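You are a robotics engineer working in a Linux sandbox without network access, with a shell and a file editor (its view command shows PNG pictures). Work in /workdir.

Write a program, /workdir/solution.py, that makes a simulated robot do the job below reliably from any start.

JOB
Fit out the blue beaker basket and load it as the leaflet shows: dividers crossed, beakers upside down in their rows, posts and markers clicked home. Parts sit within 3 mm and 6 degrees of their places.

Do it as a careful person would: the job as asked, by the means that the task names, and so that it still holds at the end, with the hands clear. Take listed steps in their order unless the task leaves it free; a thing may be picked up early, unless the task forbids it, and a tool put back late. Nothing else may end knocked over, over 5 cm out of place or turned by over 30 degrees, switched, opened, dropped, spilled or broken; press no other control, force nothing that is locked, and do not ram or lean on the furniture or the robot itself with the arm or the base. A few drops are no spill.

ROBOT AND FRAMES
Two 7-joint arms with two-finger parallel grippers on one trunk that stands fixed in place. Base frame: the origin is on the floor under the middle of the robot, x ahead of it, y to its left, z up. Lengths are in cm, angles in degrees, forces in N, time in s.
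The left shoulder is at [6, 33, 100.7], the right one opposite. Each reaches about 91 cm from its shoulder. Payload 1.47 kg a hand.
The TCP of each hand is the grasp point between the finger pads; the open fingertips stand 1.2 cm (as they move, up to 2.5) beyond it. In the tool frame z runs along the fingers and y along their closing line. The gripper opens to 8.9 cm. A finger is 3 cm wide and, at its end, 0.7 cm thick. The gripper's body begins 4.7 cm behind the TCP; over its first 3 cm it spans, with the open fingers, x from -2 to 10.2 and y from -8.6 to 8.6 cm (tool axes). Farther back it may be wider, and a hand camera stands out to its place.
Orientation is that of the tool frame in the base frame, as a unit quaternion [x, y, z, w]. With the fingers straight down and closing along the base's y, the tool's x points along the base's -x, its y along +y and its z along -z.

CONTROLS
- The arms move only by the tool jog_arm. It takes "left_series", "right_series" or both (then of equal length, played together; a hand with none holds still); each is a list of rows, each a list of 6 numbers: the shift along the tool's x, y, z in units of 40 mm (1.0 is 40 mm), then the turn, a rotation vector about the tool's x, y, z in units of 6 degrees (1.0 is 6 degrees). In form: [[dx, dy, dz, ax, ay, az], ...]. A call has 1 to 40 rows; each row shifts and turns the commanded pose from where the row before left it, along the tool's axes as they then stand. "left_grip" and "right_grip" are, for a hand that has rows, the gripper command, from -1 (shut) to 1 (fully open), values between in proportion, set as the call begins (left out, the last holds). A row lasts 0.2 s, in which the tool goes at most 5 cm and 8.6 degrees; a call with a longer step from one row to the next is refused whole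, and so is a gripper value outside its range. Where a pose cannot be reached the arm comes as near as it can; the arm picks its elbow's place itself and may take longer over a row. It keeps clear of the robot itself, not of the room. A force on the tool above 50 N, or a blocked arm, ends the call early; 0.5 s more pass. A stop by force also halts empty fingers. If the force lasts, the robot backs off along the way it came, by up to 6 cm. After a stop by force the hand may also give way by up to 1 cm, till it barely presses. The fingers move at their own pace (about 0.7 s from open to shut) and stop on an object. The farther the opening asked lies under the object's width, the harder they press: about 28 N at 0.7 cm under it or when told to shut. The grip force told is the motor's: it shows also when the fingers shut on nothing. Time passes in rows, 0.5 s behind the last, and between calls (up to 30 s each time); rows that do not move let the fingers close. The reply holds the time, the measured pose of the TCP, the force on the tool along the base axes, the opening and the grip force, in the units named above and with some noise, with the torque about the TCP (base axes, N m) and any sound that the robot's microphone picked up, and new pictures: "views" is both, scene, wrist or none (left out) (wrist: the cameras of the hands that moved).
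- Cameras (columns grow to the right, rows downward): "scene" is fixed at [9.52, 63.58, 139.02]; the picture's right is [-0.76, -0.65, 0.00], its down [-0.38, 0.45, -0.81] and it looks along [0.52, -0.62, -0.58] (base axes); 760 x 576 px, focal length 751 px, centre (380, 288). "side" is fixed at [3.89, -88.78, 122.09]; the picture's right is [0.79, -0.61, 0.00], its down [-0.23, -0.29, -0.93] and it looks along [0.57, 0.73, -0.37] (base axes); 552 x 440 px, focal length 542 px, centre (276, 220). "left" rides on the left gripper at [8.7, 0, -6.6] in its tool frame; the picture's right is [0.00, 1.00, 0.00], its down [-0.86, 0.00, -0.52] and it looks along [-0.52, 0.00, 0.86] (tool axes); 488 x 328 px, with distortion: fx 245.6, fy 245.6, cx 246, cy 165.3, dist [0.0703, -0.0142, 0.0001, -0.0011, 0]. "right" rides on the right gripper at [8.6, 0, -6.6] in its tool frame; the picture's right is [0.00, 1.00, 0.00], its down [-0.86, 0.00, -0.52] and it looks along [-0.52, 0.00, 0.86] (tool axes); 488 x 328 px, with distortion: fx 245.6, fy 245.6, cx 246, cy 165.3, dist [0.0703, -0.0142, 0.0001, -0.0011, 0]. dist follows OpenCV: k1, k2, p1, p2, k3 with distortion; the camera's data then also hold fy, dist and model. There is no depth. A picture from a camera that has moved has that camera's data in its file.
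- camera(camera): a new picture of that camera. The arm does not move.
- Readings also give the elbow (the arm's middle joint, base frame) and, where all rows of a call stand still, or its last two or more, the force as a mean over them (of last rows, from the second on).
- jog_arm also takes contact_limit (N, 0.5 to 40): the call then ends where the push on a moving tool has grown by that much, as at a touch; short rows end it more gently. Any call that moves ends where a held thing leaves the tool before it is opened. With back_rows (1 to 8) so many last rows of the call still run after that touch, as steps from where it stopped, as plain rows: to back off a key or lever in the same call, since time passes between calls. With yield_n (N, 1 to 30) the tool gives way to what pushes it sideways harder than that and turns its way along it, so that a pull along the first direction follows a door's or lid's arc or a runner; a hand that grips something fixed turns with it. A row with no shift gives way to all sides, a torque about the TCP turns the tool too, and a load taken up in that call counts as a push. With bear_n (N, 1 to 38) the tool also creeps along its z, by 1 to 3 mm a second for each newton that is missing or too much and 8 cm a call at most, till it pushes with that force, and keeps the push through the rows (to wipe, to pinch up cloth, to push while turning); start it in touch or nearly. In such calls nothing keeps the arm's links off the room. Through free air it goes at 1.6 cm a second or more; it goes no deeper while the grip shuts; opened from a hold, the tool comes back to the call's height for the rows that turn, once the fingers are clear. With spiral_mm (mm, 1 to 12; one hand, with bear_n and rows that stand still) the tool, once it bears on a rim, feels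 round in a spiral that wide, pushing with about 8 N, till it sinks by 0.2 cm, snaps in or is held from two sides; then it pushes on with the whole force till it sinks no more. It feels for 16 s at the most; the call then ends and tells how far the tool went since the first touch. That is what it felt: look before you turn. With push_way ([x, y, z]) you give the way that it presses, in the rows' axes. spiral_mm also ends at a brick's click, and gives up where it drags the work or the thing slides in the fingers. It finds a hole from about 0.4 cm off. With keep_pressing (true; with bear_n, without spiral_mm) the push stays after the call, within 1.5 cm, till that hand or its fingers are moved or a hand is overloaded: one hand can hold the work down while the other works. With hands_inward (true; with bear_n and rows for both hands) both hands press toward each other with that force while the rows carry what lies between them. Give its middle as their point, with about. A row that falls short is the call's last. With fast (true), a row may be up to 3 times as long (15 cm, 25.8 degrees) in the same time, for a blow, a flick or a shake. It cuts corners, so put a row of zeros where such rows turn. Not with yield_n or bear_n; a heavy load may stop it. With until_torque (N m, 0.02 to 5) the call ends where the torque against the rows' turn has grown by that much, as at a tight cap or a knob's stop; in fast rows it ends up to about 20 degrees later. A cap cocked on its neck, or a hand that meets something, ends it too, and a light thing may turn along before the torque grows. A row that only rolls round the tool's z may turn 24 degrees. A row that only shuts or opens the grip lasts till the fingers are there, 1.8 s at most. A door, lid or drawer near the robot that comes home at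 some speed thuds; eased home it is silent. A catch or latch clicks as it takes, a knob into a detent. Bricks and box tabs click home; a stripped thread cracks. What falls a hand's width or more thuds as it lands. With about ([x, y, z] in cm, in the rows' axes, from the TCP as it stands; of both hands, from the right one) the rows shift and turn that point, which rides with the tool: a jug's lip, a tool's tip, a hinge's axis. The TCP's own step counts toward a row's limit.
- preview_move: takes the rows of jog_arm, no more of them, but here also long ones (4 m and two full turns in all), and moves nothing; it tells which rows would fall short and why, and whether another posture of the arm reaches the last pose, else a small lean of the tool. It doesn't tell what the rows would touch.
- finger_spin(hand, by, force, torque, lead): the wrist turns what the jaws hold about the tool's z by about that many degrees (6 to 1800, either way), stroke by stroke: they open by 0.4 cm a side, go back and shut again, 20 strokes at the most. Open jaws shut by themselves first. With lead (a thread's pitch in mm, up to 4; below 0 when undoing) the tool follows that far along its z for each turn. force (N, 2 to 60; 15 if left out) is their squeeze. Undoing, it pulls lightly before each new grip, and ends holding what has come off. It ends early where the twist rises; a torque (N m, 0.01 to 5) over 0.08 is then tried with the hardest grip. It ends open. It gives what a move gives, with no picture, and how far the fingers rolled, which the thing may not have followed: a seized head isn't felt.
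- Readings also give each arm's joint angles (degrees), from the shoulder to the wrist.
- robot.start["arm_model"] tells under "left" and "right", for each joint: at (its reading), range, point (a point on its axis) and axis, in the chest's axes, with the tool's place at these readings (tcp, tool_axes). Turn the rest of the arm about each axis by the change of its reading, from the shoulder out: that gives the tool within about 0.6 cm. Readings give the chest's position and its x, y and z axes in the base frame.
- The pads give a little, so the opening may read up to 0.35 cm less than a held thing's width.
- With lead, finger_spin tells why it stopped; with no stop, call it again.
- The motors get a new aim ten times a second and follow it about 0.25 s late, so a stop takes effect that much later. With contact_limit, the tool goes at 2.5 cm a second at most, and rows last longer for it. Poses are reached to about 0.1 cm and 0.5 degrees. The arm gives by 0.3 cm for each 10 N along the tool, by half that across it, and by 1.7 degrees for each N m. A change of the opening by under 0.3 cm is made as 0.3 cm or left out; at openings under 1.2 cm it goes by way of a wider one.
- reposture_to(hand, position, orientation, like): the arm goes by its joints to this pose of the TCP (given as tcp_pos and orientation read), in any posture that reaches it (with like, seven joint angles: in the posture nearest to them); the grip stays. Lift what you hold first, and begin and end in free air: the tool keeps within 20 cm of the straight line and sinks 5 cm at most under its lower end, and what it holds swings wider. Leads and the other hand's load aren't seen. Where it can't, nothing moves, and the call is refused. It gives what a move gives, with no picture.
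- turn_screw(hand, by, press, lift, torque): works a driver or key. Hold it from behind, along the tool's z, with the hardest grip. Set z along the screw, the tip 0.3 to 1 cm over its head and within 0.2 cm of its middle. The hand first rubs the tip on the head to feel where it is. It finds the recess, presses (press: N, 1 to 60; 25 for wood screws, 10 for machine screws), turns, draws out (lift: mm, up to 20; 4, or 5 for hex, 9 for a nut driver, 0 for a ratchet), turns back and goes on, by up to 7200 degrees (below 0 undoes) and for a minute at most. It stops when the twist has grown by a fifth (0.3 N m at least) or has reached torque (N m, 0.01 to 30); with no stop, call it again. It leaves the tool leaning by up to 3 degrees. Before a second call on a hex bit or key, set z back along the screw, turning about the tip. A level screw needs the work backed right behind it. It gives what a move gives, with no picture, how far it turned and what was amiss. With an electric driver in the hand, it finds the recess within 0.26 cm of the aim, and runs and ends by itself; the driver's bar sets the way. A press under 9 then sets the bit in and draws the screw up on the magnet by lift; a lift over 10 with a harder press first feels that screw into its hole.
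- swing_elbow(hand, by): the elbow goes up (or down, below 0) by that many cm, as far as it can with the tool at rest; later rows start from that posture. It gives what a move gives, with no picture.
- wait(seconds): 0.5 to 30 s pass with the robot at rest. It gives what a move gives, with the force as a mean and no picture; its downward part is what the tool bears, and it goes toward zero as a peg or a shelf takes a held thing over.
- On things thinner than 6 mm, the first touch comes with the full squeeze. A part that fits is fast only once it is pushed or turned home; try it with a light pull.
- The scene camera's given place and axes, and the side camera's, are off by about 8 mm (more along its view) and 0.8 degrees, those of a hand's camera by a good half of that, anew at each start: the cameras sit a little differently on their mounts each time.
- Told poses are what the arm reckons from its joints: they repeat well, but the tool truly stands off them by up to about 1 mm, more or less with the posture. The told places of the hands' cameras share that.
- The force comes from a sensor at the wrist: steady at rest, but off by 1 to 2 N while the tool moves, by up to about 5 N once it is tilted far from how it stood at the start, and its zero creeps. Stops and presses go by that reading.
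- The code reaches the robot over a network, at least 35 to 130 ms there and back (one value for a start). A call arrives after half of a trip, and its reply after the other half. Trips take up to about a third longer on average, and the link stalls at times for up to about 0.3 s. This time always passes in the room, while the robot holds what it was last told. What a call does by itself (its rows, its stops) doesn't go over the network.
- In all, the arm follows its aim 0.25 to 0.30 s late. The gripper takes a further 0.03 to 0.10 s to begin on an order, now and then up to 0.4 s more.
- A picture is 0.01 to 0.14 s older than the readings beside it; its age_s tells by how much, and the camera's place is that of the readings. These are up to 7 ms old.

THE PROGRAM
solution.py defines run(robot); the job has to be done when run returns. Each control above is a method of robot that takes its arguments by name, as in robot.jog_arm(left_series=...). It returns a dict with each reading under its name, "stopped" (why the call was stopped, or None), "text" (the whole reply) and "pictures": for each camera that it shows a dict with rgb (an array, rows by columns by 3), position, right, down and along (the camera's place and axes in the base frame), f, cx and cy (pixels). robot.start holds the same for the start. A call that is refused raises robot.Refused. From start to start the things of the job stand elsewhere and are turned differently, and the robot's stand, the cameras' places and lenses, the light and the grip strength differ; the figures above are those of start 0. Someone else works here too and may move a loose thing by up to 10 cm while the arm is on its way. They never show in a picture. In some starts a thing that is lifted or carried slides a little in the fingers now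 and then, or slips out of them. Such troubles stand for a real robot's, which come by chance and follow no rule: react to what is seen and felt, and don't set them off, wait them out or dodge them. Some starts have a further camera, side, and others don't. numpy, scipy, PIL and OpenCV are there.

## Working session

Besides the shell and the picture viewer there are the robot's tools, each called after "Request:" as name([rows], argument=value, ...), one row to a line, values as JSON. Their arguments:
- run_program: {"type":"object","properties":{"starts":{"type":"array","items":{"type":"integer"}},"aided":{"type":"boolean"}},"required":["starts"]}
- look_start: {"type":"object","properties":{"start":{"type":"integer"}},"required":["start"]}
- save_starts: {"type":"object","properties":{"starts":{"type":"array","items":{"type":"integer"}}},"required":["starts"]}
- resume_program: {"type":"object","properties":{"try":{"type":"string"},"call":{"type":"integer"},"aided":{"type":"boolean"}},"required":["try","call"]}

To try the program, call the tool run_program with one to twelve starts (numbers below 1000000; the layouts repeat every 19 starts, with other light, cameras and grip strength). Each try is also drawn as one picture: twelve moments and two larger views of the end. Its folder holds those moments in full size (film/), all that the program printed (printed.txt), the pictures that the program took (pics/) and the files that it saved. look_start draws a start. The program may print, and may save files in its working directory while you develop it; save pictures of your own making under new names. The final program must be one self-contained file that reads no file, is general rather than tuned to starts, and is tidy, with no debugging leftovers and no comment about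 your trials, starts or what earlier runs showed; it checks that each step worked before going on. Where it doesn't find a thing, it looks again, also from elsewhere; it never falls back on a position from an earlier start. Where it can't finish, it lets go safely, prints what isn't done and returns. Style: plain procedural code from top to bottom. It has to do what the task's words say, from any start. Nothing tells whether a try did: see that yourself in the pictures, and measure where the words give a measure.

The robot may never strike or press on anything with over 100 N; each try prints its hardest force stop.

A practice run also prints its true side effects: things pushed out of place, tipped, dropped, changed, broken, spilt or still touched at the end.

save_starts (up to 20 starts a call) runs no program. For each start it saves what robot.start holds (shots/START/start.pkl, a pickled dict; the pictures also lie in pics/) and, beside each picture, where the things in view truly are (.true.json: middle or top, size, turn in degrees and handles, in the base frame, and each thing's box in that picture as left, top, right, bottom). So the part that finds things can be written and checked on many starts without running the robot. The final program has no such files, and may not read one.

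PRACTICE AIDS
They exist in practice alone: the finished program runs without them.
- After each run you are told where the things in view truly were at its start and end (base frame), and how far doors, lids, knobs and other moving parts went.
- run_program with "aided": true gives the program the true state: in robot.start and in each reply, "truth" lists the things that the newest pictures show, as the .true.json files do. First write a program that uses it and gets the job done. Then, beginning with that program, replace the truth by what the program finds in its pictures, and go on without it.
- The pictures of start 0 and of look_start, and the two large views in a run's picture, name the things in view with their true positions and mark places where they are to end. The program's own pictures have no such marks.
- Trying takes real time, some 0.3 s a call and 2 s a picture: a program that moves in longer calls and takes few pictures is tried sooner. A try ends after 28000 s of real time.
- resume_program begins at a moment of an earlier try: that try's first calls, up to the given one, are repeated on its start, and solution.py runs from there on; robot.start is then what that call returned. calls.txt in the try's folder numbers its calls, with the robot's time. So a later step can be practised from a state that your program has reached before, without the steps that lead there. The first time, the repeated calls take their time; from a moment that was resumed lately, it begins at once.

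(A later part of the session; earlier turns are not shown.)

```bash
cd /workdir; cat src/g_work.py
```

```text
# ---------------------------------------------------------------- taking and placing

def holds(job, hand):
    """Whether the fingers are as far apart as the held part is wide."""
    width = job["held"][hand]["grip"]["width"]
    return max(0.15, width - 0.65) < opening(job, hand) < width + 0.9


def close_on(job, hand, thing, grip):
    """Shut the fingers on a part, which centres itself between them. Tells whether they hold it."""
    miss = as_step(inverse(tool(job, hand)) @ thing["pose"] @ grip["pose"])
    set_fingers(job, hand, 0)
    thing["in hand"], thing["grip"] = nudge(miss * (1, 0, 1, 0, 1, 0)) @ inverse(grip["pose"]), grip
    job["held"][hand] = thing
    return holds(job, hand)


def let_go(job, hand):
    """Open the fingers and draw them back."""
    thing, job["held"][hand] = job["held"][hand], None
    set_fingers(job, hand, thing["grip"]["open"])
    glide(job, hand, [backed(job["aim"][hand], 4.5)], 1.2)


def deepest(job, thing, grip):
    """The tool's pose for a grip on a fallen part: a little deeper, or else short of an edge beside it that the
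    fingers would clamp too."""
    tools = [backed(thing["pose"] @ grip["pose"], back) for back in np.arange(-0.15, 0.5, 0.05)]
    wide, shut = (clearances(tools, points, without(job["things"], thing)) for points in shutting(grip))
    return next(itertools.compress(tools, shut > np.minimum(wide - 0.05, 0.08)), tools[-1])


def take(job, plan):
    """Check that a part is where it was seen, grip it and lift it. Tells what went wrong, or None."""
    hand, thing, grip = plan["hand"], plan["thing"], plan["grip"]
    fallen = "fallen" in thing
    thing["pose"] = thing["came from"] = plan["start"]
    vacate(job, thing)
    watched = thing["kind"] in DIVIDERS and hand == "right" and not fallen
    if not watched:
        park(job, other(hand))
    set_fingers(job, hand, grip["open"])
    job["failed"][hand].append(thing["pose"] @ grip["pose"])
    trouble = travel(job, hand, backed(thing["pose"] @ grip["pose"], APPROACH))
    if trouble or not in_reach(job, hand, [thing["pose"] @ grip["pose"]]):
        return trouble or NO_WAY
    if watched:
        stand_by(job, "left", thing["kind"])
    before, picture = position(thing), snap(job, hand)
    spread = (0.3, 0.3, 0.06, 1.0, 1.0, 1.0) if fallen else (0.3, 0.3, 0, 0, 0, 1.0 if thing["kind"] in DIVIDERS else 0)
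    if showing(thing, [picture], job["things"], 20):
        match = fit(thing, [picture], job["things"], spread, (8, 5, 3, 2))
        if match < (0.25 if fallen else 0.4) or np.linalg.norm(position(thing) - before) > 0.6:
            return "not where it was seen"
    pose = deepest(job, thing, grip) if fallen else thing["pose"] @ grip["pose"]
    touched = glide(job, hand, [backed(pose, 4.0), pose], 0.4, contact_limit=4)
    if touched and np.linalg.norm(tool(job, hand)[:3, 3] - pose[:3, 3]) > (1.0 if fallen else 0.5):
        glide(job, hand, [backed(pose, APPROACH)], 1.2)
        return "the fingers met something"
    if not close_on(job, hand, thing, grip) or opening(job, hand) > 1.04 * grip["width"] + 0.06:
        let_go(job, hand)
        return "the fingers didn't close on it alone"
    glide(job, hand, [raised(job["aim"][hand], 3.0)], 0.6)
    if not holds(job, hand):
        return "lost"
    job["failed"][hand].pop()
    return None


def stand_by(job, hand, kind):
    """Bring a hand to where its camera sees both the basket and a part that hangs over it, a divider from its side."""
    yaw = 10 if kind == "white divider" else 50
    go_and_face(job, hand, job["basket"]["pose"][:3, 3] + (0, 0, 8), 38, -yaw if hand == "left" else yaw, 20)


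def measure_in_hand(job, hand, pictures):
    """Find how a part sits in the fingers, where it may have slid or swung, if the pictures show it well enough."""
    thing, frame = job["held"][hand], tool(job, hand) @ shift(z=1.2)
    frame = frame @ turn("y", np.degrees(np.arctan2(frame[2, 0], frame[2, 2])))
    loosely = (0.3, 0.03, 0.4, 0.3, 4.0 if "fallen" in thing else 1.5, 0.3)
    spread = loosely if "fallen" in thing or len(pictures) > 1 else (0.05, 0.03, 0.2, 0.3, 0.6, 0.3)
    others, tries = without(job["things"], thing), [dict(thing)]
    marks = [fit(tries[0], pictures, others, spread, (10, 6, 3, 2), frame)]
    if marks[0] < (0.62 if thing["kind"] in DIVIDERS else 0.5) and thing["kind"] not in MARKERS:
        slides = itertools.product(np.arange(-2, 2.1, 0.4), np.arange(-2, 3.7, 0.4), range(-45, 46, 3))
        poses = frame @ nudge([(x, 0, z, 0, angle, 0) for x, z, angle in slides]) @ inverse(frame) @ thing["pose"]
        tries.append({**thing, "pose": best_pose(thing, poses, pictures, others, 0.3)})
        marks.append(fit(tries[1], pictures, others, loosely, (6, 4, 3, 2), frame) - 0.2)
    if max(marks) > 0.25:
        thing["pose"] = tries[np.argmax(marks)]["pose"]
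        thing["in hand"] = inverse(tool(job, hand)) @ thing["pose"]


def overhang(marker, picture):
    """The share of a marker's colour that shows outside its outline, on a strip that runs down a picture through it."""
    centre = apply(inverse(picture["pose"]), position(marker))
    strip = apply(picture["pose"], 1.5 * (centre + [(x, y, 0) for x in (-0.4, 0, 0.4) for y in np.arange(-3, 3, 0.05)]))
    coloured = strip[likeness(marker["kind"], colours_at(picture, strip)) > 0.6]
    return (~hidden(coloured, {**picture, "own": []}, [marker])).sum() / (len(coloured) + 1)


def look_before_placing(job, hand, from_both):
    """Measure the basket and the part that hangs over it, with the other hand's camera too if need be.
    Tells what is wrong, or None."""
    thing, pictures = job["held"][hand], [snap(job, hand)]
    found = follow_basket(job, pictures)
    if from_both or not found:
        stand_by(job, other(hand), thing["kind"])
        side, basket = snap(job, other(hand)), dict(job["basket"])
        side["own"].append(hand_at(tool(job, hand), opening(job, hand)))
        pictures.append(side)
        if not found:
            found = find_basket_again(job, pictures)
        elif fit(basket, [side], without(job["things"], job["basket"]), [0.2] * 6) > 0.5:
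            side["pose"] = job["basket"]["pose"] @ inverse(basket["pose"]) @ side["pose"]
    if not (found and holds(job, hand)):
        return "lost" if found else "basket not found"
    measure_in_hand(job, hand, pictures)
    return ASKEW if thing["kind"] in MARKERS and overhang(thing, pictures[0]) > 0.12 else None


def carry(job, hand, pose):
    """Bring the held part to a pose. Tells what went wrong, or None."""
    goal = pose @ inverse(job["held"][hand]["in hand"])
    trouble = travel(job, hand, goal)
    if trouble == NO_WAY and strayed(job, hand):
        park(job, hand)
        trouble = travel(job, hand, goal)
    return trouble if holds(job, hand) else "lost"


def lead(job, hand, pose, step, limit):
    """Lead the held part straight to a pose, or until it touches. Tells why it stopped short, or None."""
    return glide(job, hand, [pose @ inverse(job["held"][hand]["in hand"])], step, contact_limit=limit)


def height_over(job, hand, goal):
    return job["held"][hand]["pose"][2, 3] - goal[2, 3]


def ease_off(job, hand):
    """Stop pressing down."""
    if np.linalg.norm(force(job, hand)) > 4:
        glide(job, hand, [tool(job, hand)], 0.5)


def seat_beaker(job, hand, goal, attempt):
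    """Stand a beaker on the basket's floor; do it over if the arm has come down a little to one side."""
    aim = goal
    for _ in range(3):
        if lead(job, hand, raised(aim, 0.8), 0.5, 4) or not lead(job, hand, raised(aim, -0.7), 0.2, 3):
            break
        miss = position(job["held"][hand])[:2] - goal[:2, 3]
        if np.linalg.norm(miss) < 0.09:
            break
        aim = shift(*-0.7 * miss) @ aim
    return height_over(job, hand, goal) < 0.6


def seat_divider(job, hand, goal, attempt):
    """A white divider has square corners and little play: one corner goes into its groove first and up to the wall."""
    rim, play = WALL_TOP - FLOOR, 0.45 if attempt % 3 else 0.2
    goal = goal @ shift(0, (0, 0, 0.12, -0.12)[attempt % 4])
    if job["held"][hand]["kind"] == "white divider":
        way = np.sign(goal[1, 0] * (goal[0, 3] - job["basket"]["pose"][0, 3]))
        corner = shift(12.03 * way)
        tilt = corner @ turn("y", 3 * way) @ inverse(corner)
        for rise in (rim + 0.8, rim - 0.7):
            if lead(job, hand, goal @ shift(-play * way, 0, rise) @ tilt, 0.4, 4):
                return False
        lead(job, hand, goal @ shift(play * way, 0, rim - 0.7) @ tilt, 0.1, 4)
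        goal = goal @ shift((play - 0.1) * way)
        if lead(job, hand, raised(goal, rim - 0.7), 0.15, 4):
            return False
    if not lead(job, hand, raised(goal, 0.8), 0.3, 7):
        lead(job, hand, raised(goal, -0.5), 0.15, 5)
    return height_over(job, hand, goal) < 0.35


def click_home(job, hand, goal, attempt):
    """Set a post into its socket or a marker onto its stud, feeling for it if need be, and push until it snaps.
    The hand gives way sideways, so as not to drag the basket along."""
    job["heard"], entered = "", 1.8 if job["held"][hand]["kind"] == "post" else 0.9
    lead(job, hand, raised(goal, 0.3), 0.25, 10)
    if height_over(job, hand, goal) > entered and attempt > 1:
        jog(job, hand, [[0.0] * 6] * 3, bear_n=10, spiral_mm=4, push_way=(-tool(job, hand)[2, :3]).tolist())
        job["aim"][hand] = tool(job, hand)
    for _ in range(7):
        going_in = holds(job, hand) and -0.5 < height_over(job, hand, goal) < entered
        if "snap" in job["heard"] or not going_in or force(job, hand)[2] > 28:
            break
        if glide(job, hand, [shift(*0.035 * force(job, hand)[:2], -0.45) @ job["aim"][hand]], 0.15):
            break
    return "snap" in job["heard"]


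def press_home(job, hand, thing):
    """Where the grip is too weak for the snap, let go and, if the part stays standing, push on its top with the
    lowest edge of the shut fingers. Tells whether it snapped."""
    park(job, other(hand))
    let_go(job, hand)
    if fit(thing, [snap(job, hand)], job["things"], (0.1, 0.1, 0.4, 0, 0, 0)) < 0.4:
        return False
    aim = job["aim"][hand]
    edge = apply(aim, (np.clip(-6 * aim[2, 0], -1.2, 1.2), 0, fingertips(0)))
    touching = shift(*(apply(thing["pose"], (0, 0, HEIGHT[thing["kind"]])) - edge)) @ aim
    if not glide(job, hand, [raised(touching, 1.5)], 0.8, contact_limit=4):
        set_fingers(job, hand, 0)
        glide(job, hand, [raised(touching, -2.5)], 0.2, contact_limit=30)
    glide(job, hand, [raised(job["aim"][hand], 4.0)], 1.2)
    return "snap" in job["heard"]


def put(job, hand, place, twist):
    """Take the held part to its place, turned on its axis by `twist`, and seat it. Tells what went wrong, or None."""
    thing = job["held"][hand]
    seat = {"divider": seat_divider, "beaker": seat_beaker}.get(family(thing["kind"]), click_home)
    hover, trouble = HOVER[family(thing["kind"])], None
    for attempt in range(6):
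        above = raised(goal_of(job, place) @ twist, hover)
        if trouble == "not seated":
            glide(job, hand, [above @ inverse(thing["in hand"])], 0.8)
        trouble = carry(job, hand, above)
        if trouble == NO_WAY:
            job["failed"][hand].append(goal_of(job, place) @ twist @ inverse(thing["in hand"]))
        trouble = trouble or look_before_placing(job, hand, thing["kind"] in DIVIDERS or attempt > 1)
        if trouble:
            return trouble
        goal = goal_of(job, place) @ twist
        points = hand_skin(thing["grip"]["width"])
        if clearances([goal @ inverse(thing["in hand"])], points, without(job["things"], thing))[0] < -0.3:
            return ASKEW
        if np.linalg.norm(position(thing)[:2] - goal[:2, 3]) > 1.0 or lean(thing["pose"]) > 6:
            continue
        lead(job, hand, raised(goal, hover - 0.7), 0.4, 4)
        seated = seat(job, hand, goal, attempt)
        sliding = force(job, hand)[2] > 4 and height_over(job, hand, goal) < (0.3 if attempt > 1 else -0.5)
        ease_off(job, hand)
        if not holds(job, hand):
            return "lost"
        if seated:
            let_go(job, hand)
            return finish(job, hand, thing, place)
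        if sliding and seat is click_home:
            thing["pose"], thing["in hand"] = goal, inverse(tool(job, hand)) @ goal
            return finish(job, hand, thing, place) if press_home(job, hand, thing) else "no click"
        trouble = "not seated"
    return trouble or "basket keeps moving"


def finish(job, hand, thing, place):
    """Enter a seated part as being in its place; a beaker only if a picture shows it well within the limits there."""
    thing.pop("fallen", None)
    if thing["kind"] not in BEAKERS:
        thing["pose"], place["thing"] = goal_of(job, place), thing
        return None
    picture = snap(job, hand)
    follow_basket(job, [picture])
    thing["pose"] = shift(*position(thing)[:2], goal_of(job, place)[2, 3])
    if fit(thing, [picture], job["things"], (0.3, 0.3, 0, 0, 0, 0), (6, 4, 2, 2)) < 0.35:
        return "not standing in its cell"
    check_beakers(job)
    return None


def set_down(job, hand, pose):
    """Lower the held part at a pose until it touches, and let it go. Tells what went wrong, or None."""
    thing = job["held"][hand]
    trouble = carry(job, hand, raised(pose, 3.0))
    if trouble:
        return trouble
    measure_in_hand(job, hand, [snap(job, hand)])
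    lead(job, hand, raised(pose, -1.0), 0.2, 3)
    let_go(job, hand)
    if lean(pose) > 1 or np.linalg.norm(thing["pose"][:3, 3] - pose[:3, 3]) > 0.7:
        return "laid down"
    thing["pose"] = shift(*position(thing)[:2], pose[2, 3])
    thing.pop("fallen", None)
    return None


def give_up_hold(job, hand):
    """Free a hand after trouble: put what it holds back where it came from, or else down where it is."""
    thing = job["held"][hand]
    if holds(job, hand):
        glide(job, hand, [raised(job["aim"][hand], 3.0)], 0.8)
        back = raised(thing["came from"], 3.0)
        if np.isinf(tilt_cost(back @ inverse(thing["in hand"]))):
            back = shift(*(apply(back, middle(thing)) - position(thing))[:2]) @ thing["pose"]
        carry(job, hand, back)
    if holds(job, hand):
        drop = apply(thing["pose"], part_skin(thing["kind"]))[:, 2].min() - job["level"]
        lead(job, hand, raised(thing["pose"], -drop - 0.5), 0.3, 3)
    let_go(job, hand)


def hand_over(job, giver, finishing):
    """Pass the held part to the other hand. Tells what went wrong, or None."""
    taker, thing = other(giver), job["held"][giver]
    held = inverse(thing["in hand"])
    passes = (plan_pass(job, giver, thing, held, thing["grip"]["open"], finishing, twice) for twice in (False, True))
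    passed = next(filter(None, passes), None)
    if passed is None:
        return "no way to pass it on"
    grip = passed[1]
    set_fingers(job, taker, grip["open"])
    trouble = "no place to meet"
    for pose in itertools.islice(meetings(job, thing, {giver: held, taker: grip["pose"]}), 0, 40, 8):
        park(job, taker)
        trouble = carry(job, giver, pose) or travel(job, taker, pose @ grip["pose"] @ shift(z=-APPROACH - 1))
        if trouble in (None, "lost"):
            break
    if trouble:
        return trouble
    pictures = [snap(job, hand) for hand in HANDS]
    for picture, hand in zip(pictures, HANDS[::-1]):
        picture["own"].append(hand_at(tool(job, hand), opening(job, hand)))
    if not holds(job, giver):
        return "lost"
    measure_in_hand(job, giver, pictures)
    pose = thing["pose"] @ grip["pose"]
    touched = glide(job, taker, [pose @ shift(z=-5), pose], 0.5, contact_limit=4)
    if touched or not close_on(job, taker, dict(thing), grip):
        job["held"][taker] = None
        set_fingers(job, taker, grip["open"])
        glide(job, taker, [pose @ shift(z=-APPROACH)], 1.2)
        return "the other hand missed it"
    job["held"][giver] = None
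    set_fingers(job, giver, thing["grip"]["open"])
    thing.update(job["held"][taker])
    job["held"][taker] = thing
    glide(job, giver, [job["aim"][giver] @ shift(z=-APPROACH)], 1.2)
    park(job, giver)
    return None if holds(job, taker) else "lost"


def relay(job, plan, place):
    """Pick a part up, pass it between the hands until one can place it, and do so. Tells what went wrong, or None."""
    hand, thing = plan["hand"], plan["thing"]
    trouble = take(job, plan)
    for _ in range(3):
        trouble = trouble or hand_over(job, hand, plan["finishing"])
        if trouble:
            return trouble
        hand, goal = other(hand), goal_of(job, place)
        ends, costs, _ = stances(job, hand, thing, [goal], thing["grip"], without(job["things"], thing))
        if thing["grip"]["placing"] and len(ends):
            return put(job, hand, place, inverse(goal) @ ends[costs.argmin()])
    return "no grip to place it with"


def move(job, plan):
    return take(job, plan) or set_down(job, plan["hand"], plan["end"])


def shove(job, plan):
    """Push a part along with the shut fingers, and lift them away. Tells how it went."""
    hand, start, end = plan["hand"], plan["path"][0], plan["path"][-1]
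    park(job, other(hand))
    set_fingers(job, hand, 0)
    trouble = travel(job, hand, raised(start, APPROACH))
    if trouble:
        return trouble
    if not glide(job, hand, [start], 0.4, contact_limit=4):
        glide(job, hand, [end], 0.3, contact_limit=6)
    glide(job, hand, [start, raised(start, APPROACH)], 0.8)
    return "pushed along to free its end"


def in_the_way(job, place):
    """The loose parts that take up room in a place or over it."""
    points = apply(goal_of(job, place), part_skin(place["kind"]))
    points = np.concatenate([points + (0, 0, rise) for rise in (0, 3, 6)])
    return [thing for thing in loose(job) if gaps(points, [thing]).min() < 0.3]


def neighbours(job, thing):
    """The beakers and loose markers that stand close around a part, the nearest first."""
    movable = [near for near in without(job["things"], thing) if near["kind"] in BEAKERS]
    movable += [near for near in without(loose(job), thing) if near["kind"] in MARKERS]
    distances = [gaps(apply(thing["pose"], part_skin(thing["kind"])), [near], 6.0).min() for near in movable]
    return [movable[k] for k in np.argsort(distances) if distances[k] < 5]


def hemmed_in(job):
    """A way to move a marker aside that the hands could no longer get at once the basket is loaded, or None."""
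    later = without(job["things"], *[thing for thing in loose(job) if thing["kind"] not in MARKERS])
    later += [new_thing(place["kind"], goal_of(job, place)) for place in job["places"] if place["kind"] not in MARKERS]
    for place in job["places"]:
        for marker in loose(job, place["kind"]) if place["kind"] in MARKERS else ():
            direct = plan_move(job, [marker], [goal_of(job, place)], later)
            if not direct or direct["cost"] > 6:
                plan = plan_aside(job, marker, goal_of(job, place), later)
                if plan:
                    return plan
    return None


def work_on(job, place):
    """One step toward filling a place. Gives the part that it dealt with, and what went wrong or None."""
    job["stances"] = {}
    blockers, choices, goal = in_the_way(job, place), loose(job, place["kind"]), goal_of(job, place)
    plan = hemmed_in(job) if place is job["places"][0] and place["tries"] < 4 else None
    if plan:
        return plan["thing"], move(job, plan)
    for blocker in blockers:
        if blocker["kind"] != place["kind"] or len(blockers) > 1:
            plan = plan_aside(job, blocker) or plan_laying(job, blocker)
            if plan:
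                return blocker, move(job, plan)
    fallen = [thing for thing in choices if "fallen" in thing]
    first = fallen[:1] if place["tries"] < 5 else without(choices, *fallen)
    choices = [thing for thing in blockers if thing["kind"] == place["kind"]][:1] or first or fallen[:1] or choices
    if not choices:
        place["tries"] += 2
        return None, "not found"
    plan = plan_move(job, choices, [goal], job["things"], ("right",)) if place["kind"] in DIVIDERS else None
    plan = plan or plan_move(job, choices, [goal], job["things"])
    if plan and (plan["cost"] < 7 or "fallen" not in plan["thing"]):
        return plan["thing"], take(job, plan) or put(job, plan["hand"], place, inverse(goal) @ plan["end"])
    return rescue(job, choices[0], place, plan)


def rescue(job, thing, place, direct):
    """One step for a part that no hand can well take straight to its place. Gives the same as work_on."""
    goal, laying = goal_of(job, place), plan_laying(job, thing)
    in_gap = laying and laying["grip"]["open"] < laying["grip"]["width"] + 1
    plan = plan_aside(job, thing, goal) or (laying if in_gap else None)
    if plan:
        return thing, move(job, plan)
    plan = plan_relay(job, thing, goal) if thing["kind"] not in MARKERS else None
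    if plan:
        return thing, relay(job, plan, place)
    if direct:
        return thing, take(job, direct) or put(job, direct["hand"], place, inverse(goal) @ direct["end"])
    plan = plan_shove(job, thing) if thing["kind"] in DIVIDERS else None
    if plan:
        return thing, shove(job, plan)
    clearing = (plan_aside(job, neighbour, away_from=[thing]) for neighbour in neighbours(job, thing))
    plan = laying or next(filter(None, clearing), None)
    if plan:
        return plan["thing"], move(job, plan)
    place["tries"] += 2
    return thing, "out of reach"


def recover(job, thing, place):
    """After trouble with a part: free the hands, and find out how things stand."""
    for hand in HANDS:
        if job["held"][hand] is not None:
            give_up_hold(job, hand)
    if thing is not None:
        forget(job, thing)
    look_again(job, job["last seen"].get((thing or place)["kind"], job["centre"]), 20 * (place["tries"] % 3))


def fill_places(job):
    """Work on the first open place until it is filled or has been tried too often, and so on."""
    while True:
        place = next((place for place in job["places"] if place["thing"] is None and place["tries"] < MOST_TRIES), None)
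        if place is None:
            return
        while place["thing"] is None and place["tries"] < MOST_TRIES:
            place["tries"] += 1
            try:
                thing, trouble = work_on(job, place)
            except job["robot"].Refused as refusal:
                thing, trouble = None, str(refusal)
            if trouble:
                print(f"{place['kind']}: {trouble}")
            if trouble and (trouble != NO_WAY or any(job["held"].values())):
                recover(job, thing, place)


def run(robot):
    job = {"robot": robot, "readings": dict(robot.start), "heard": "", "balance": {}, "things": [], "places": places(),
           "held": dict.fromkeys(HANDS), "failed": {hand: [] for hand in HANDS}, "last seen": {},
           "chance": np.random.default_rng(0)}
    job["aim"] = {hand: tool(job, hand) for hand in HANDS}
    job["mount"] = {hand: inverse(tool(job, hand)) @ told_pose(robot.start["pictures"][hand]) for hand in HANDS}
    job["shoulder"] = {hand: np.add(robot.start["chest position"], robot.start["arm_model"][hand]["point"][1])
                       for hand in HANDS}
    if survey(job):
        for _ in range(3):
            fill_places(job)
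            pictures = look_about(job, OVERVIEWS)
            follow_basket(job, pictures)
            check_known(job, pictures)
            check_beakers(job)
            if all(place["thing"] is not None or place["tries"] >= MOST_TRIES for place in job["places"]):
                break
    for hand in HANDS:
        park(job, hand)
    undone = [place["kind"] for place in job["places"] if place["thing"] is None]
    print("Not done: " + ", ".join(undone) if undone else "The basket is fitted out and loaded.")
```

```bash
cd /workdir; cat src/e_plan.py
```

```text
# ---------------------------------------------------------------- planning grips

# How high above its place a part is held for a last look, and how far off the hand stops before it takes one.
HOVER = {"divider": 9.0, "beaker": 6.8, "post": 4.0, "marker": 4.0}
APPROACH = 6.5
SHOVE = 5.5
# For round parts: how far from an end the fingers cross the axis, how far their tips reach beyond it, and how far
# they may stand to one side of it. The first of each is the best.
ROUND_GRIPS = {"beaker": ((1.8, 0.9), (0.9,), ()),
               "post": ((2.8, 1.2), (1.1, 0.5, 0.0), (-0.5, 0.5)),
               "marker": ((0.7, 0.4), (0.7, 0.35, 0.0), (-0.35, 0.35, -0.7, 0.7))}


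def places():
    """What goes where in the basket's frame, in the leaflet's order."""
    wanted = [("white divider", shift(x, 0, FLOOR) @ turn("z", 90)) for x in (GROOVE, -GROOVE)]
    wanted += [("yellow divider", shift(0, y, FLOOR)) for y in (-GROOVE, GROOVE)]
    wanted += [(kind, shift(x, y, FLOOR)) for kind, x in zip(BEAKERS, (CELL, 0, -CELL)) for y in (-CELL, 0, CELL)]
    wanted += [("post", shift(x, y, POST_FOOT)) for x in (SOCKET, -SOCKET) for y in (-SOCKET, SOCKET)]
    wanted += [(kind, shift(STUD_X, y, TAB_TOP)) for kind, y in zip(MARKERS, (-STUD_Y, STUD_Y))]
    return [{"kind": kind, "pose": pose, "thing": None, "tries": 0} for kind, pose in wanted]


def round_holds(kind):
    """Ways to take a round part across its axis: the pose of the point between the fingertips, a cost, whether
    the part can be put into the basket so, and how far the fingers reach past its widest place."""
    depths, beyonds, asides = ROUND_GRIPS[family(kind)]
    top = HEIGHT[kind]
    heights = {top - depths[0]: 0, top - depths[1]: 0.9, top / 2: 0.3, depths[0]: 0.4, depths[1]: 1.0}
    for pitch, height, (rank, beyond) in itertools.product(range(-180, 180, 5), heights, enumerate(beyonds)):
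        placing = abs(pitch) <= 60 and height >= top / 2
        if placing and (rank == 0 or abs(pitch) >= 30) or pitch % 15 == 0:
            for aside in (0,) + (asides if abs(pitch) <= 45 and rank == 0 and height > top / 2 else ()):
                tips = shift(aside, 0, height) @ pointing(0, pitch) @ shift(z=beyond)
                bite = beyond + 1.25 * abs(np.cos(np.radians(pitch)))
                yield tips, heights[height] + 0.5 * rank + 0.7 * abs(aside), placing, bite


def divider_holds(kind):
    """Ways to take a divider, told as for a round part: by its faces over any edge, or by its two long edges."""
    top = HEIGHT[kind]
    edges = [(shift(x, 0, top), abs(x) / 3, abs(x) <= 2) for x in (0, -2, 2, -6.5, 6.5, -9.5, 9.5)]
    edges += [(upside_down(kind) @ shift(x, 0, top), 0.3 + abs(x) / 8, False) for x in (0, -3.5, 3.5, -7, 7, -10, 10)]
    edges += [(shift(12.03 * way, 0, top / 2) @ turn("y", 90 * way), 1.5, False) for way in (-1, 1)]
    for (edge, cost, placing), (depth, shallow) in itertools.product(edges, ((3.0, 0), (1.2, 0.9), (0.2, 2.0))):
        for pitch in range(-45, 46, 5 if placing else 15):
            tips = edge @ shift(z=-depth) @ pointing(0, pitch) @ shift(z=1.1)
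            yield tips, cost + shallow, placing and depth > 1, depth + 1.1
    for x, side, pitch in itertools.product((0, -3.5, 3.5, -7, 7, -10, 10), (-90, 90), range(-40, 41, 20)):
        for beyond, slant in itertools.product((1.3, 0.45), (0, -20, 20)):
            depth = beyond + top / 2 * np.sin(np.radians(abs(slant)))
            tips = turn("x", side + slant) @ pointing(0, pitch) @ shift(z=depth)
            yield shift(x, 0, top / 2) @ tips, 1.5 - beyond / 2 + abs(slant) / 15, False, depth + 0.3


@functools.cache
def grips(kind):
    """All the ways to take a part. Each has the tool's pose in the part's frame, and the fingers' widths.
    A slim part that lies in a gap can also be taken with the fingers barely open."""
    found = []
    for tips, cost, placing, bite in (divider_holds if kind in DIVIDERS else round_holds)(kind):
        local = apply(inverse(tips), part_skin(kind))
        between = local[(np.abs(local[:, 0]) < 1.4) & (local[:, 2] < 0)]
        width = round(2 * np.abs(between[:, 1]).max(), 1)
        pose = tips @ shift(z=-fingertips(width))
        if between[:, 2].min() > -6.0 and clearances([pose], PALM_SKIN, [new_thing(kind, np.eye(4))])[0] > 0.6:
            found.append({"pose": pose, "width": width, "open": round(max(width + 1.3, 2.2), 1),
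                          "cost": cost, "placing": placing, "bite": bite})
    across = [grip for grip in found if family(kind) in ("post", "marker") and abs(grip["pose"][2, 2]) < 0.6]
    return found + [{**grip, "open": round(grip["width"] + 0.5, 1), "cost": max(grip["cost"] + 0.5, 1.3),
                     "placing": False} for grip in across]


@functools.cache
def twists(kind, step=10):
    """The turns about its own axis that leave a part as it was."""
    return np.array([turn("z", angle) for angle in range(0, 360, 180 if kind in DIVIDERS else step)])


def backed(tools, by):
    """Tool poses drawn back from what they grip: as nearly straight up as open fingers can slide along it."""
    tools = np.array(tools)
    closing = tools[..., :3, 1]
    way = (0, 0, 1) - closing * closing[..., 2:] - 2 * np.abs(closing[..., 2:]) * tools[..., :3, 2]
    tools[..., :3, 3] += by * unit(way)
    return tools


def shutting(grip):
    """The hand's points as it begins to shut, and as it goes on to the end, with the fingers at their final length."""
    widths = grip["open"], round((grip["open"] + grip["width"]) / 2, 1), grip["width"]
    first, *later = (hand_skin(width) + (0, 0, fingertips(grip["width"]) - fingertips(width)) for width in widths)
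    return first, np.concatenate(later)


def tilt_cost(tools):
    tilt = apart(tools[..., :3, 2], np.array((0, 0, -1)))
    return np.where(tilt < 62, 0.5 * (tilt / 28) ** 2, np.inf)


def stances(job, hand, thing, poses, grip, things, tight=False):
    """The ways for a hand to come to a grip on a part that has one of some poses, and to go again. If it is `tight`,
    the fingertips may touch what it lies on, but mustn't catch on anything as they shut, and had better get past its
    widest place. Gives the part's pose turned to suit each way, its cost, and the wrist's roll."""
    poses = (np.asarray(poses)[:, None] @ twists(thing["kind"])).reshape(-1, 4, 4)
    tools = poses @ grip["pose"]
    lever = poses[:, :3, :3] @ (middle(thing) - apply(grip["pose"], (0, 0, fingertips(grip["width"]) - 1)))
    costs = (tilt_cost(tools) + 0.15 * np.linalg.norm(lever[:, :2], axis=1)
             + np.maximum(arm_cost(job, hand, tools), arm_cost(job, hand, backed(tools, APPROACH))))
    for failed in job["failed"][hand]:
        distances = np.linalg.norm(tools[:, :3, 3] - failed[:3, 3], axis=1)
        costs += (distances < 4) + 3 * ((distances < 1.5) & (np.abs(tools[:, :3, 1] @ failed[:3, 1]) > 0.9))
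    points, room = hand_skin(grip["open"]), np.full(len(tools), 9.0)
    first, least = (0.4, 0.08) if tight else (0, 0.25)
    checks = [(points[::9], first, 0, things), (points, APPROACH, 3, things)]
    checks += [(points, back, 0, things) for back in (first, 1.5, 3.5, APPROACH)]
    checks += [(some, first, 0, without(things, job["table"])) for some in shutting(grip) if tight]
    for some, back, rise, near in checks:
        left = np.isfinite(costs) & (room > least)
        if left.any():
            room[left] = np.minimum(room[left], clearances(raised(backed(tools[left], back), rise), some, near, 1.3))
    costs = costs + np.where(room > least, np.maximum(1.3 - room, 0) ** 2, np.inf)
    usable = np.isfinite(costs)
    if tight and grip["bite"] < 0.7 and usable.any():
        short = sum(0.2 * (clearances(backed(tools[usable], back), points, things) < 0.05) for back in (0, 0.2))
        costs[usable] += 5 * np.maximum(0.3 + short - grip["bite"], 0)
    return poses[usable], costs[usable], arm_strain(job, hand, tools)[3][usable]


def least_tilt_cost(kind, poses, grip):
    return tilt_cost(np.asarray(poses)[:, None] @ twists(kind) @ grip["pose"]).min()


def ways_to_take(job, hand, thing, grip, things):
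    """The stances for taking a part as it lies; they are kept until the next step of the work."""
    key = hand, id(grip), thing["pose"].tobytes(), sum(known["pose"] for known in things).tobytes()
    if key not in job["stances"]:
        others = without(things, thing)
        job["stances"][key] = stances(job, hand, thing, [thing["pose"]], grip, others, "fallen" in thing)
    return job["stances"][key]


def plan_move(job, choices, goals, things, hands=HANDS, placing=True):
    """The best way for one hand to take one of some parts and set it down at one of some poses, or None."""
    best, kind = {"cost": np.inf}, choices[0]["kind"]
    at_goal = things if len(choices) > 1 else without(things, choices[0])
    poses = [thing["pose"] for thing in choices]
    bounds = [(grip["cost"] + least_tilt_cost(kind, poses, grip), least_tilt_cost(kind, goals, grip), grip)
              for grip in grips(kind) if grip["placing"] or not placing]
    bounds.sort(key=lambda bound: bound[0] + bound[1])
    for (to_take, to_put, grip), hand in itertools.product(bounds, hands):
        if to_take + to_put + 0.5 >= best["cost"]:
            break
        if len(choices) == 1 and not len(ways_to_take(job, hand, choices[0], grip, things)[0]):
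            continue
        ends, end_costs, end_rolls = stances(job, hand, choices[0], goals, grip, at_goal, not placing)
        for thing in choices if len(ends) and to_take + end_costs.min() < best["cost"] else ():
            starts, start_costs, rolls = ways_to_take(job, hand, thing, grip, things)
            costs = (grip["cost"] + (start_costs + np.abs(rolls - present_roll(job, hand)) / 900)[:, None] + end_costs
                     + np.abs(rolls[:, None] - end_rolls) / 200
                     + np.linalg.norm(ends[:, :3, 3] - position(thing), axis=1) / 100)
            if costs.size and costs.min() < best["cost"]:
                first, last = np.unravel_index(costs.argmin(), costs.shape)
                best = {"cost": costs.min(), "hand": hand, "thing": thing, "grip": grip,
                        "start": starts[first], "end": ends[last]}
    return best if np.isfinite(best["cost"]) else None


def picks(job, thing, things):
    """All the ways to pick a part up, the best first."""
    found = []
    for grip, hand in itertools.product(grips(thing["kind"]), HANDS):
        if np.isfinite(least_tilt_cost(thing["kind"], [thing["pose"]], grip)):
            starts, costs, _ = ways_to_take(job, hand, thing, grip, things)
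            if len(costs):
                found.append({"cost": grip["cost"] + costs.min(), "hand": hand, "thing": thing, "grip": grip,
                              "start": starts[costs.argmin()]})
    return sorted(found, key=lambda pick: pick["cost"])


def finishing_grips(job, hand, thing, goal):
    """The best grips with which a hand can put a part into its place, each with the whole cost of that."""
    found = []
    for grip in grips(thing["kind"]):
        if grip["placing"] and least_tilt_cost(thing["kind"], [goal], grip) < 1.4:
            costs = stances(job, hand, thing, [goal], grip, without(job["things"], thing))[1]
            if len(costs):
                found.append((grip["cost"] + costs.min(), grip))
    return sorted(found, key=lambda pair: pair[0])[:40]


def second_grips(kind, held, width, offers):
    """Of some grips and their costs, those that the other hand can take on a part while the first holds it with the
    tool's pose `held` in the part's frame. Gives each with its pose turned to suit, the best first."""
    giver, found = [hand_at(held, width)], []
    for cost, grip in offers:
        tools = twists(kind, 30) @ grip["pose"]
        angles = apart(tools[:, :3, 2], held[:3, 2])
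        room = np.where(np.abs(angles - 90) < 26, 9.0, 0)
        for step, ahead, away in ((9, 0, 0), (1, 0, 0), (1, 2, 0), (1, 4.5, 0), (1, 0, 2), (1, 0, 4.5)):
            left = room > 0.6
            if left.any():
                moved = shift(*(away * held[:3, 2])) @ tools[left] @ shift(z=-ahead)
                room[left] = np.minimum(room[left], clearances(moved, hand_skin(grip["open"])[::step], giver))
        costs = cost + 2 * np.maximum(1.6 - room, 0) ** 2 + ((angles - 85) / 25) ** 2
        found += [(costs[k], {**grip, "pose": tools[k]}) for k in np.flatnonzero(room > 0.6)]
    return sorted(found, key=lambda pair: pair[0])


def meetings(job, thing, tools):
    """Poses low over the table at which both hands can hold a part, given their poses in its frame; the best first."""
    left, right = (tools[hand][:3, 2] for hand in HANDS)
    up, side = -unit(left + right), unit(right - left)
    frame = shift(*(tools["left"][:3, 3] + tools["right"][:3, 3]) / 2)
    frame[:3, :3] = np.c_[np.cross(side, up), side, up]
    choices = list(itertools.product((9, 15, 21), range(-24, 25, 12), (7, 10, 13, 16, 19, 23), (-30, 0, 30), (0, -15)))
    poses = np.array([shift(job["table"]["pose"][0, 3] + x, y, job["level"] + z) @ turn("z", yaw) @ turn("y", pitch)
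                      for x, y, z, yaw, pitch in choices]) @ inverse(frame)
    costs = np.array([z / 6 + abs(yaw) / 60 + abs(pitch) / 30 + abs(x - 15) / 12 for x, _, z, yaw, pitch in choices])
    for hand in HANDS:
        costs += tilt_cost(poses @ tools[hand]) / 3
        costs += np.maximum(*(arm_cost(job, hand, poses @ tools[hand] @ shift(z=-back)) for back in (0, APPROACH)))
    points = np.concatenate([apply(tools[hand], hand_skin(6.0)[::3]) for hand in HANDS]
                            + [part_skin(thing["kind"])[::3]])
    for k in np.argsort(costs)[:np.isfinite(costs).sum()]:
        if clearances([poses[k]], points, without(job["things"], thing))[0] > 2.2:
            yield poses[k]


def plan_pass(job, hand, thing, held, width, finishing, twice):
    """A grip for the other hand on a part that this one holds, with which it can put the part into its place or,
    with `twice`, hand it back for that. Gives the cost and the grip, or None."""
    kind = thing["kind"]
    plain = [(grip["cost"], grip) for grip in grips(kind) if grip["cost"] < 1.3][::3]
    for cost, grip in second_grips(kind, held, width, plain if twice else finishing[other(hand)])[:12]:
        if next(meetings(job, thing, {hand: held, other(hand): grip["pose"]}), None) is not None:
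            if not twice or plan_pass(job, other(hand), thing, grip["pose"], grip["open"], finishing, False):
                return cost, grip
    return None


def plan_relay(job, thing, goal):
    """A way to pick a part up from which it can be passed from hand to hand and then put into its place, or None."""
    ways, best = picks(job, thing, job["things"]), {"cost": np.inf}
    finishing = {hand: finishing_grips(job, hand, thing, goal) for hand in HANDS if ways}
    for twice, count in ((False, 30), (True, 5)):
        for way in [way for way in ways if finishing[way["hand"] if twice else other(way["hand"])]][:count]:
            if way["cost"] + 5 * twice < best["cost"]:
                passed = plan_pass(job, way["hand"], thing, way["grip"]["pose"], way["grip"]["open"], finishing, twice)
                if passed and way["cost"] + passed[0] + 5 * twice < best["cost"]:
                    best = {**way, "cost": way["cost"] + passed[0] + 5 * twice, "finishing": finishing}
    return best if np.isfinite(best["cost"]) else None


def spots(job, thing):
    """Some free level places on the tray and the table for a part to stand on, the most open ones first."""
    poses = on_table(job, 2.5, 0)
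    inset = apply(inverse(job["table"]["pose"]), poses[:, :3, 3])
    poses = poses[(inset[:, 0] > 4) & (np.abs(inset[:, 1] + TABLE_LENGTH / 2) < TABLE_LENGTH / 2 - 7)]
    for tray in [thing for thing in job["things"] if thing["kind"] == "tray"]:
        poses = np.r_[poses, [tray["pose"] @ shift(x, y) for x in (-9, 0, 9) for y in (-8.2, 0, 8.2)]]
    others, radius = without(job["things"], thing), max(thing["shape"][0]["high"][0] + 0.4, 2.5)
    column = skin([revolved([(radius, 0.2), (radius + 1, 4), (radius + 1, 10)], sides=12)], 1.5)
    poses = poses[clearances(poses, column, others) > 0.1]
    openness = np.minimum(gaps(poses[:, :3, 3] + (0, 0, 5), without(others, job["table"]), 12), 12)
    to_edge = np.minimum(apply(inverse(job["table"]["pose"]), poses[:, :3, 3])[:, 0], 10)
    return peaks(poses, 20 + openness + to_edge - np.linalg.norm(poses[:, :3, 3] - position(thing), axis=1) / 8, 7, 10)


def plan_aside(job, thing, goal=None, later=None, away_from=()):
    """A way to stand a beaker or a marker on a free spot, well away from some things. If there is a goal, it has to
    be able to go there from that spot, among the things as they are or as they will be `later`."""
    free = spots(job, thing) if thing["kind"] in BEAKERS + MARKERS else []
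    free = [spot for spot in free if gaps(spot[None, :3, 3], away_from, 10.0)[0] > 9]
    for _ in range(3):
        plan = plan_move(job, [thing], free, job["things"], placing=False) if free else None
        if not plan or goal is None:
            return plan
        if plan_move(job, [new_thing(thing["kind"], plan["end"])], [goal], without(later or job["things"], thing)):
            return plan
        free = [spot for spot in free if np.linalg.norm(spot[:3, 3] - plan["end"][:3, 3]) > 9]
    return None


def plan_laying(job, thing):
    """A way to lay a round part on its side on an open spot, with its top toward the robot."""
    radius = thing["shape"][0]["high"][0]
    goals = [shift(*spot[:3, 3]) @ shift(z=radius) @ turn("z", yaw) @ turn("y", 90) @ shift(*-middle(thing))
             for spot in spots(job, thing)[:3] for yaw in (150, 180, 210)]
    if not goals or thing["kind"] in DIVIDERS:
        return None
    return plan_move(job, [thing], goals, job["things"], placing=False)


def strokes(job, hand, divider, way):
    """Strokes of the shut fingers that push a divider along by one end: the tool's poses on each, and their costs."""
    along = way * unit(divider["pose"][:3, 0] * (1, 1, 0))
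    yaw, points = np.degrees(np.arctan2(along[1], along[0])), hand_skin(0)
    touches = [shift(*apply(divider["pose"], (-12.03 * way, 0, height))) for height in np.arange(0.5, 5, 0.3)]
    hands = [shift(z=-0.9) @ turn("z", yaw) @ turn("x", roll) @ pointing(facing, pitch) @ shift(z=-fingertips(0))
             for roll, facing, pitch in itertools.product((0, -10, 10, -20, 20), (0, 180), (0, -20, 20))]
    tools = (np.array(touches)[:, None] @ hands).reshape(-1, 4, 4)
    paths = nudge(np.outer(np.linspace(-3.2, SHOVE - 1.5, 6), np.r_[along, 0, 0, 0])) @ tools[:, None]
    ends = [paths[:, -1], paths[:, 0], raised(paths[:, 0], APPROACH)]
    costs = tilt_cost(tools) + 15 * tools[:, 2, 1] ** 2 + np.max([arm_cost(job, hand, poses) for poses in ends], 0)
    room, others = np.where(np.isfinite(costs), 9.0, 0), without(job["things"], divider)
    checks = [(paths[:, -1], points[::9], others)] + [(paths[:, k], points, others) for k in range(5, 0, -1)]
    checks += [(raised(paths[:, 0], rise), points, job["things"]) for rise in (0, 3, APPROACH)]
    for poses, some, things in checks:
        left = room > 0.15
        if left.any():
            room[left] = np.minimum(room[left], clearances(poses[left], some, things, 1.0))
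    return paths, costs + np.where(room > 0.15, 6 * (1 - room) ** 2, np.inf)


def plan_shove(job, divider):
    """A way to push a divider lengthwise out from between other things, so that its end can be gripped, or None."""
    best, others = {"cost": np.inf}, without(job["things"], divider)
    points = apply(divider["pose"], part_skin(divider["kind"]))
    for way in (-1, 1):
        step = SHOVE * way * unit(divider["pose"][:3, 0] * (1, 1, 0))
        moved = {**divider, "pose": shift(*step) @ divider["pose"]}
        blocked = any(gaps(points + step, [near]).min() < min(gaps(points, [near]).min() - 0.4, 0.3) for near in others)
        on_top = gaps(position(moved)[None] + step, [job["table"]], 9.0)[0] < position(moved)[2] - job["level"] + 0.1
        for pick, hand in itertools.product(picks(job, moved, others)[:1] if on_top and not blocked else (), HANDS):
            paths, costs = strokes(job, hand, divider, way)
            if pick["cost"] + costs.min() < best["cost"]:
                best = {"cost": pick["cost"] + costs.min(), "hand": hand, "path": paths[costs.argmin()]}
    return best if np.isfinite(best["cost"]) else None
```

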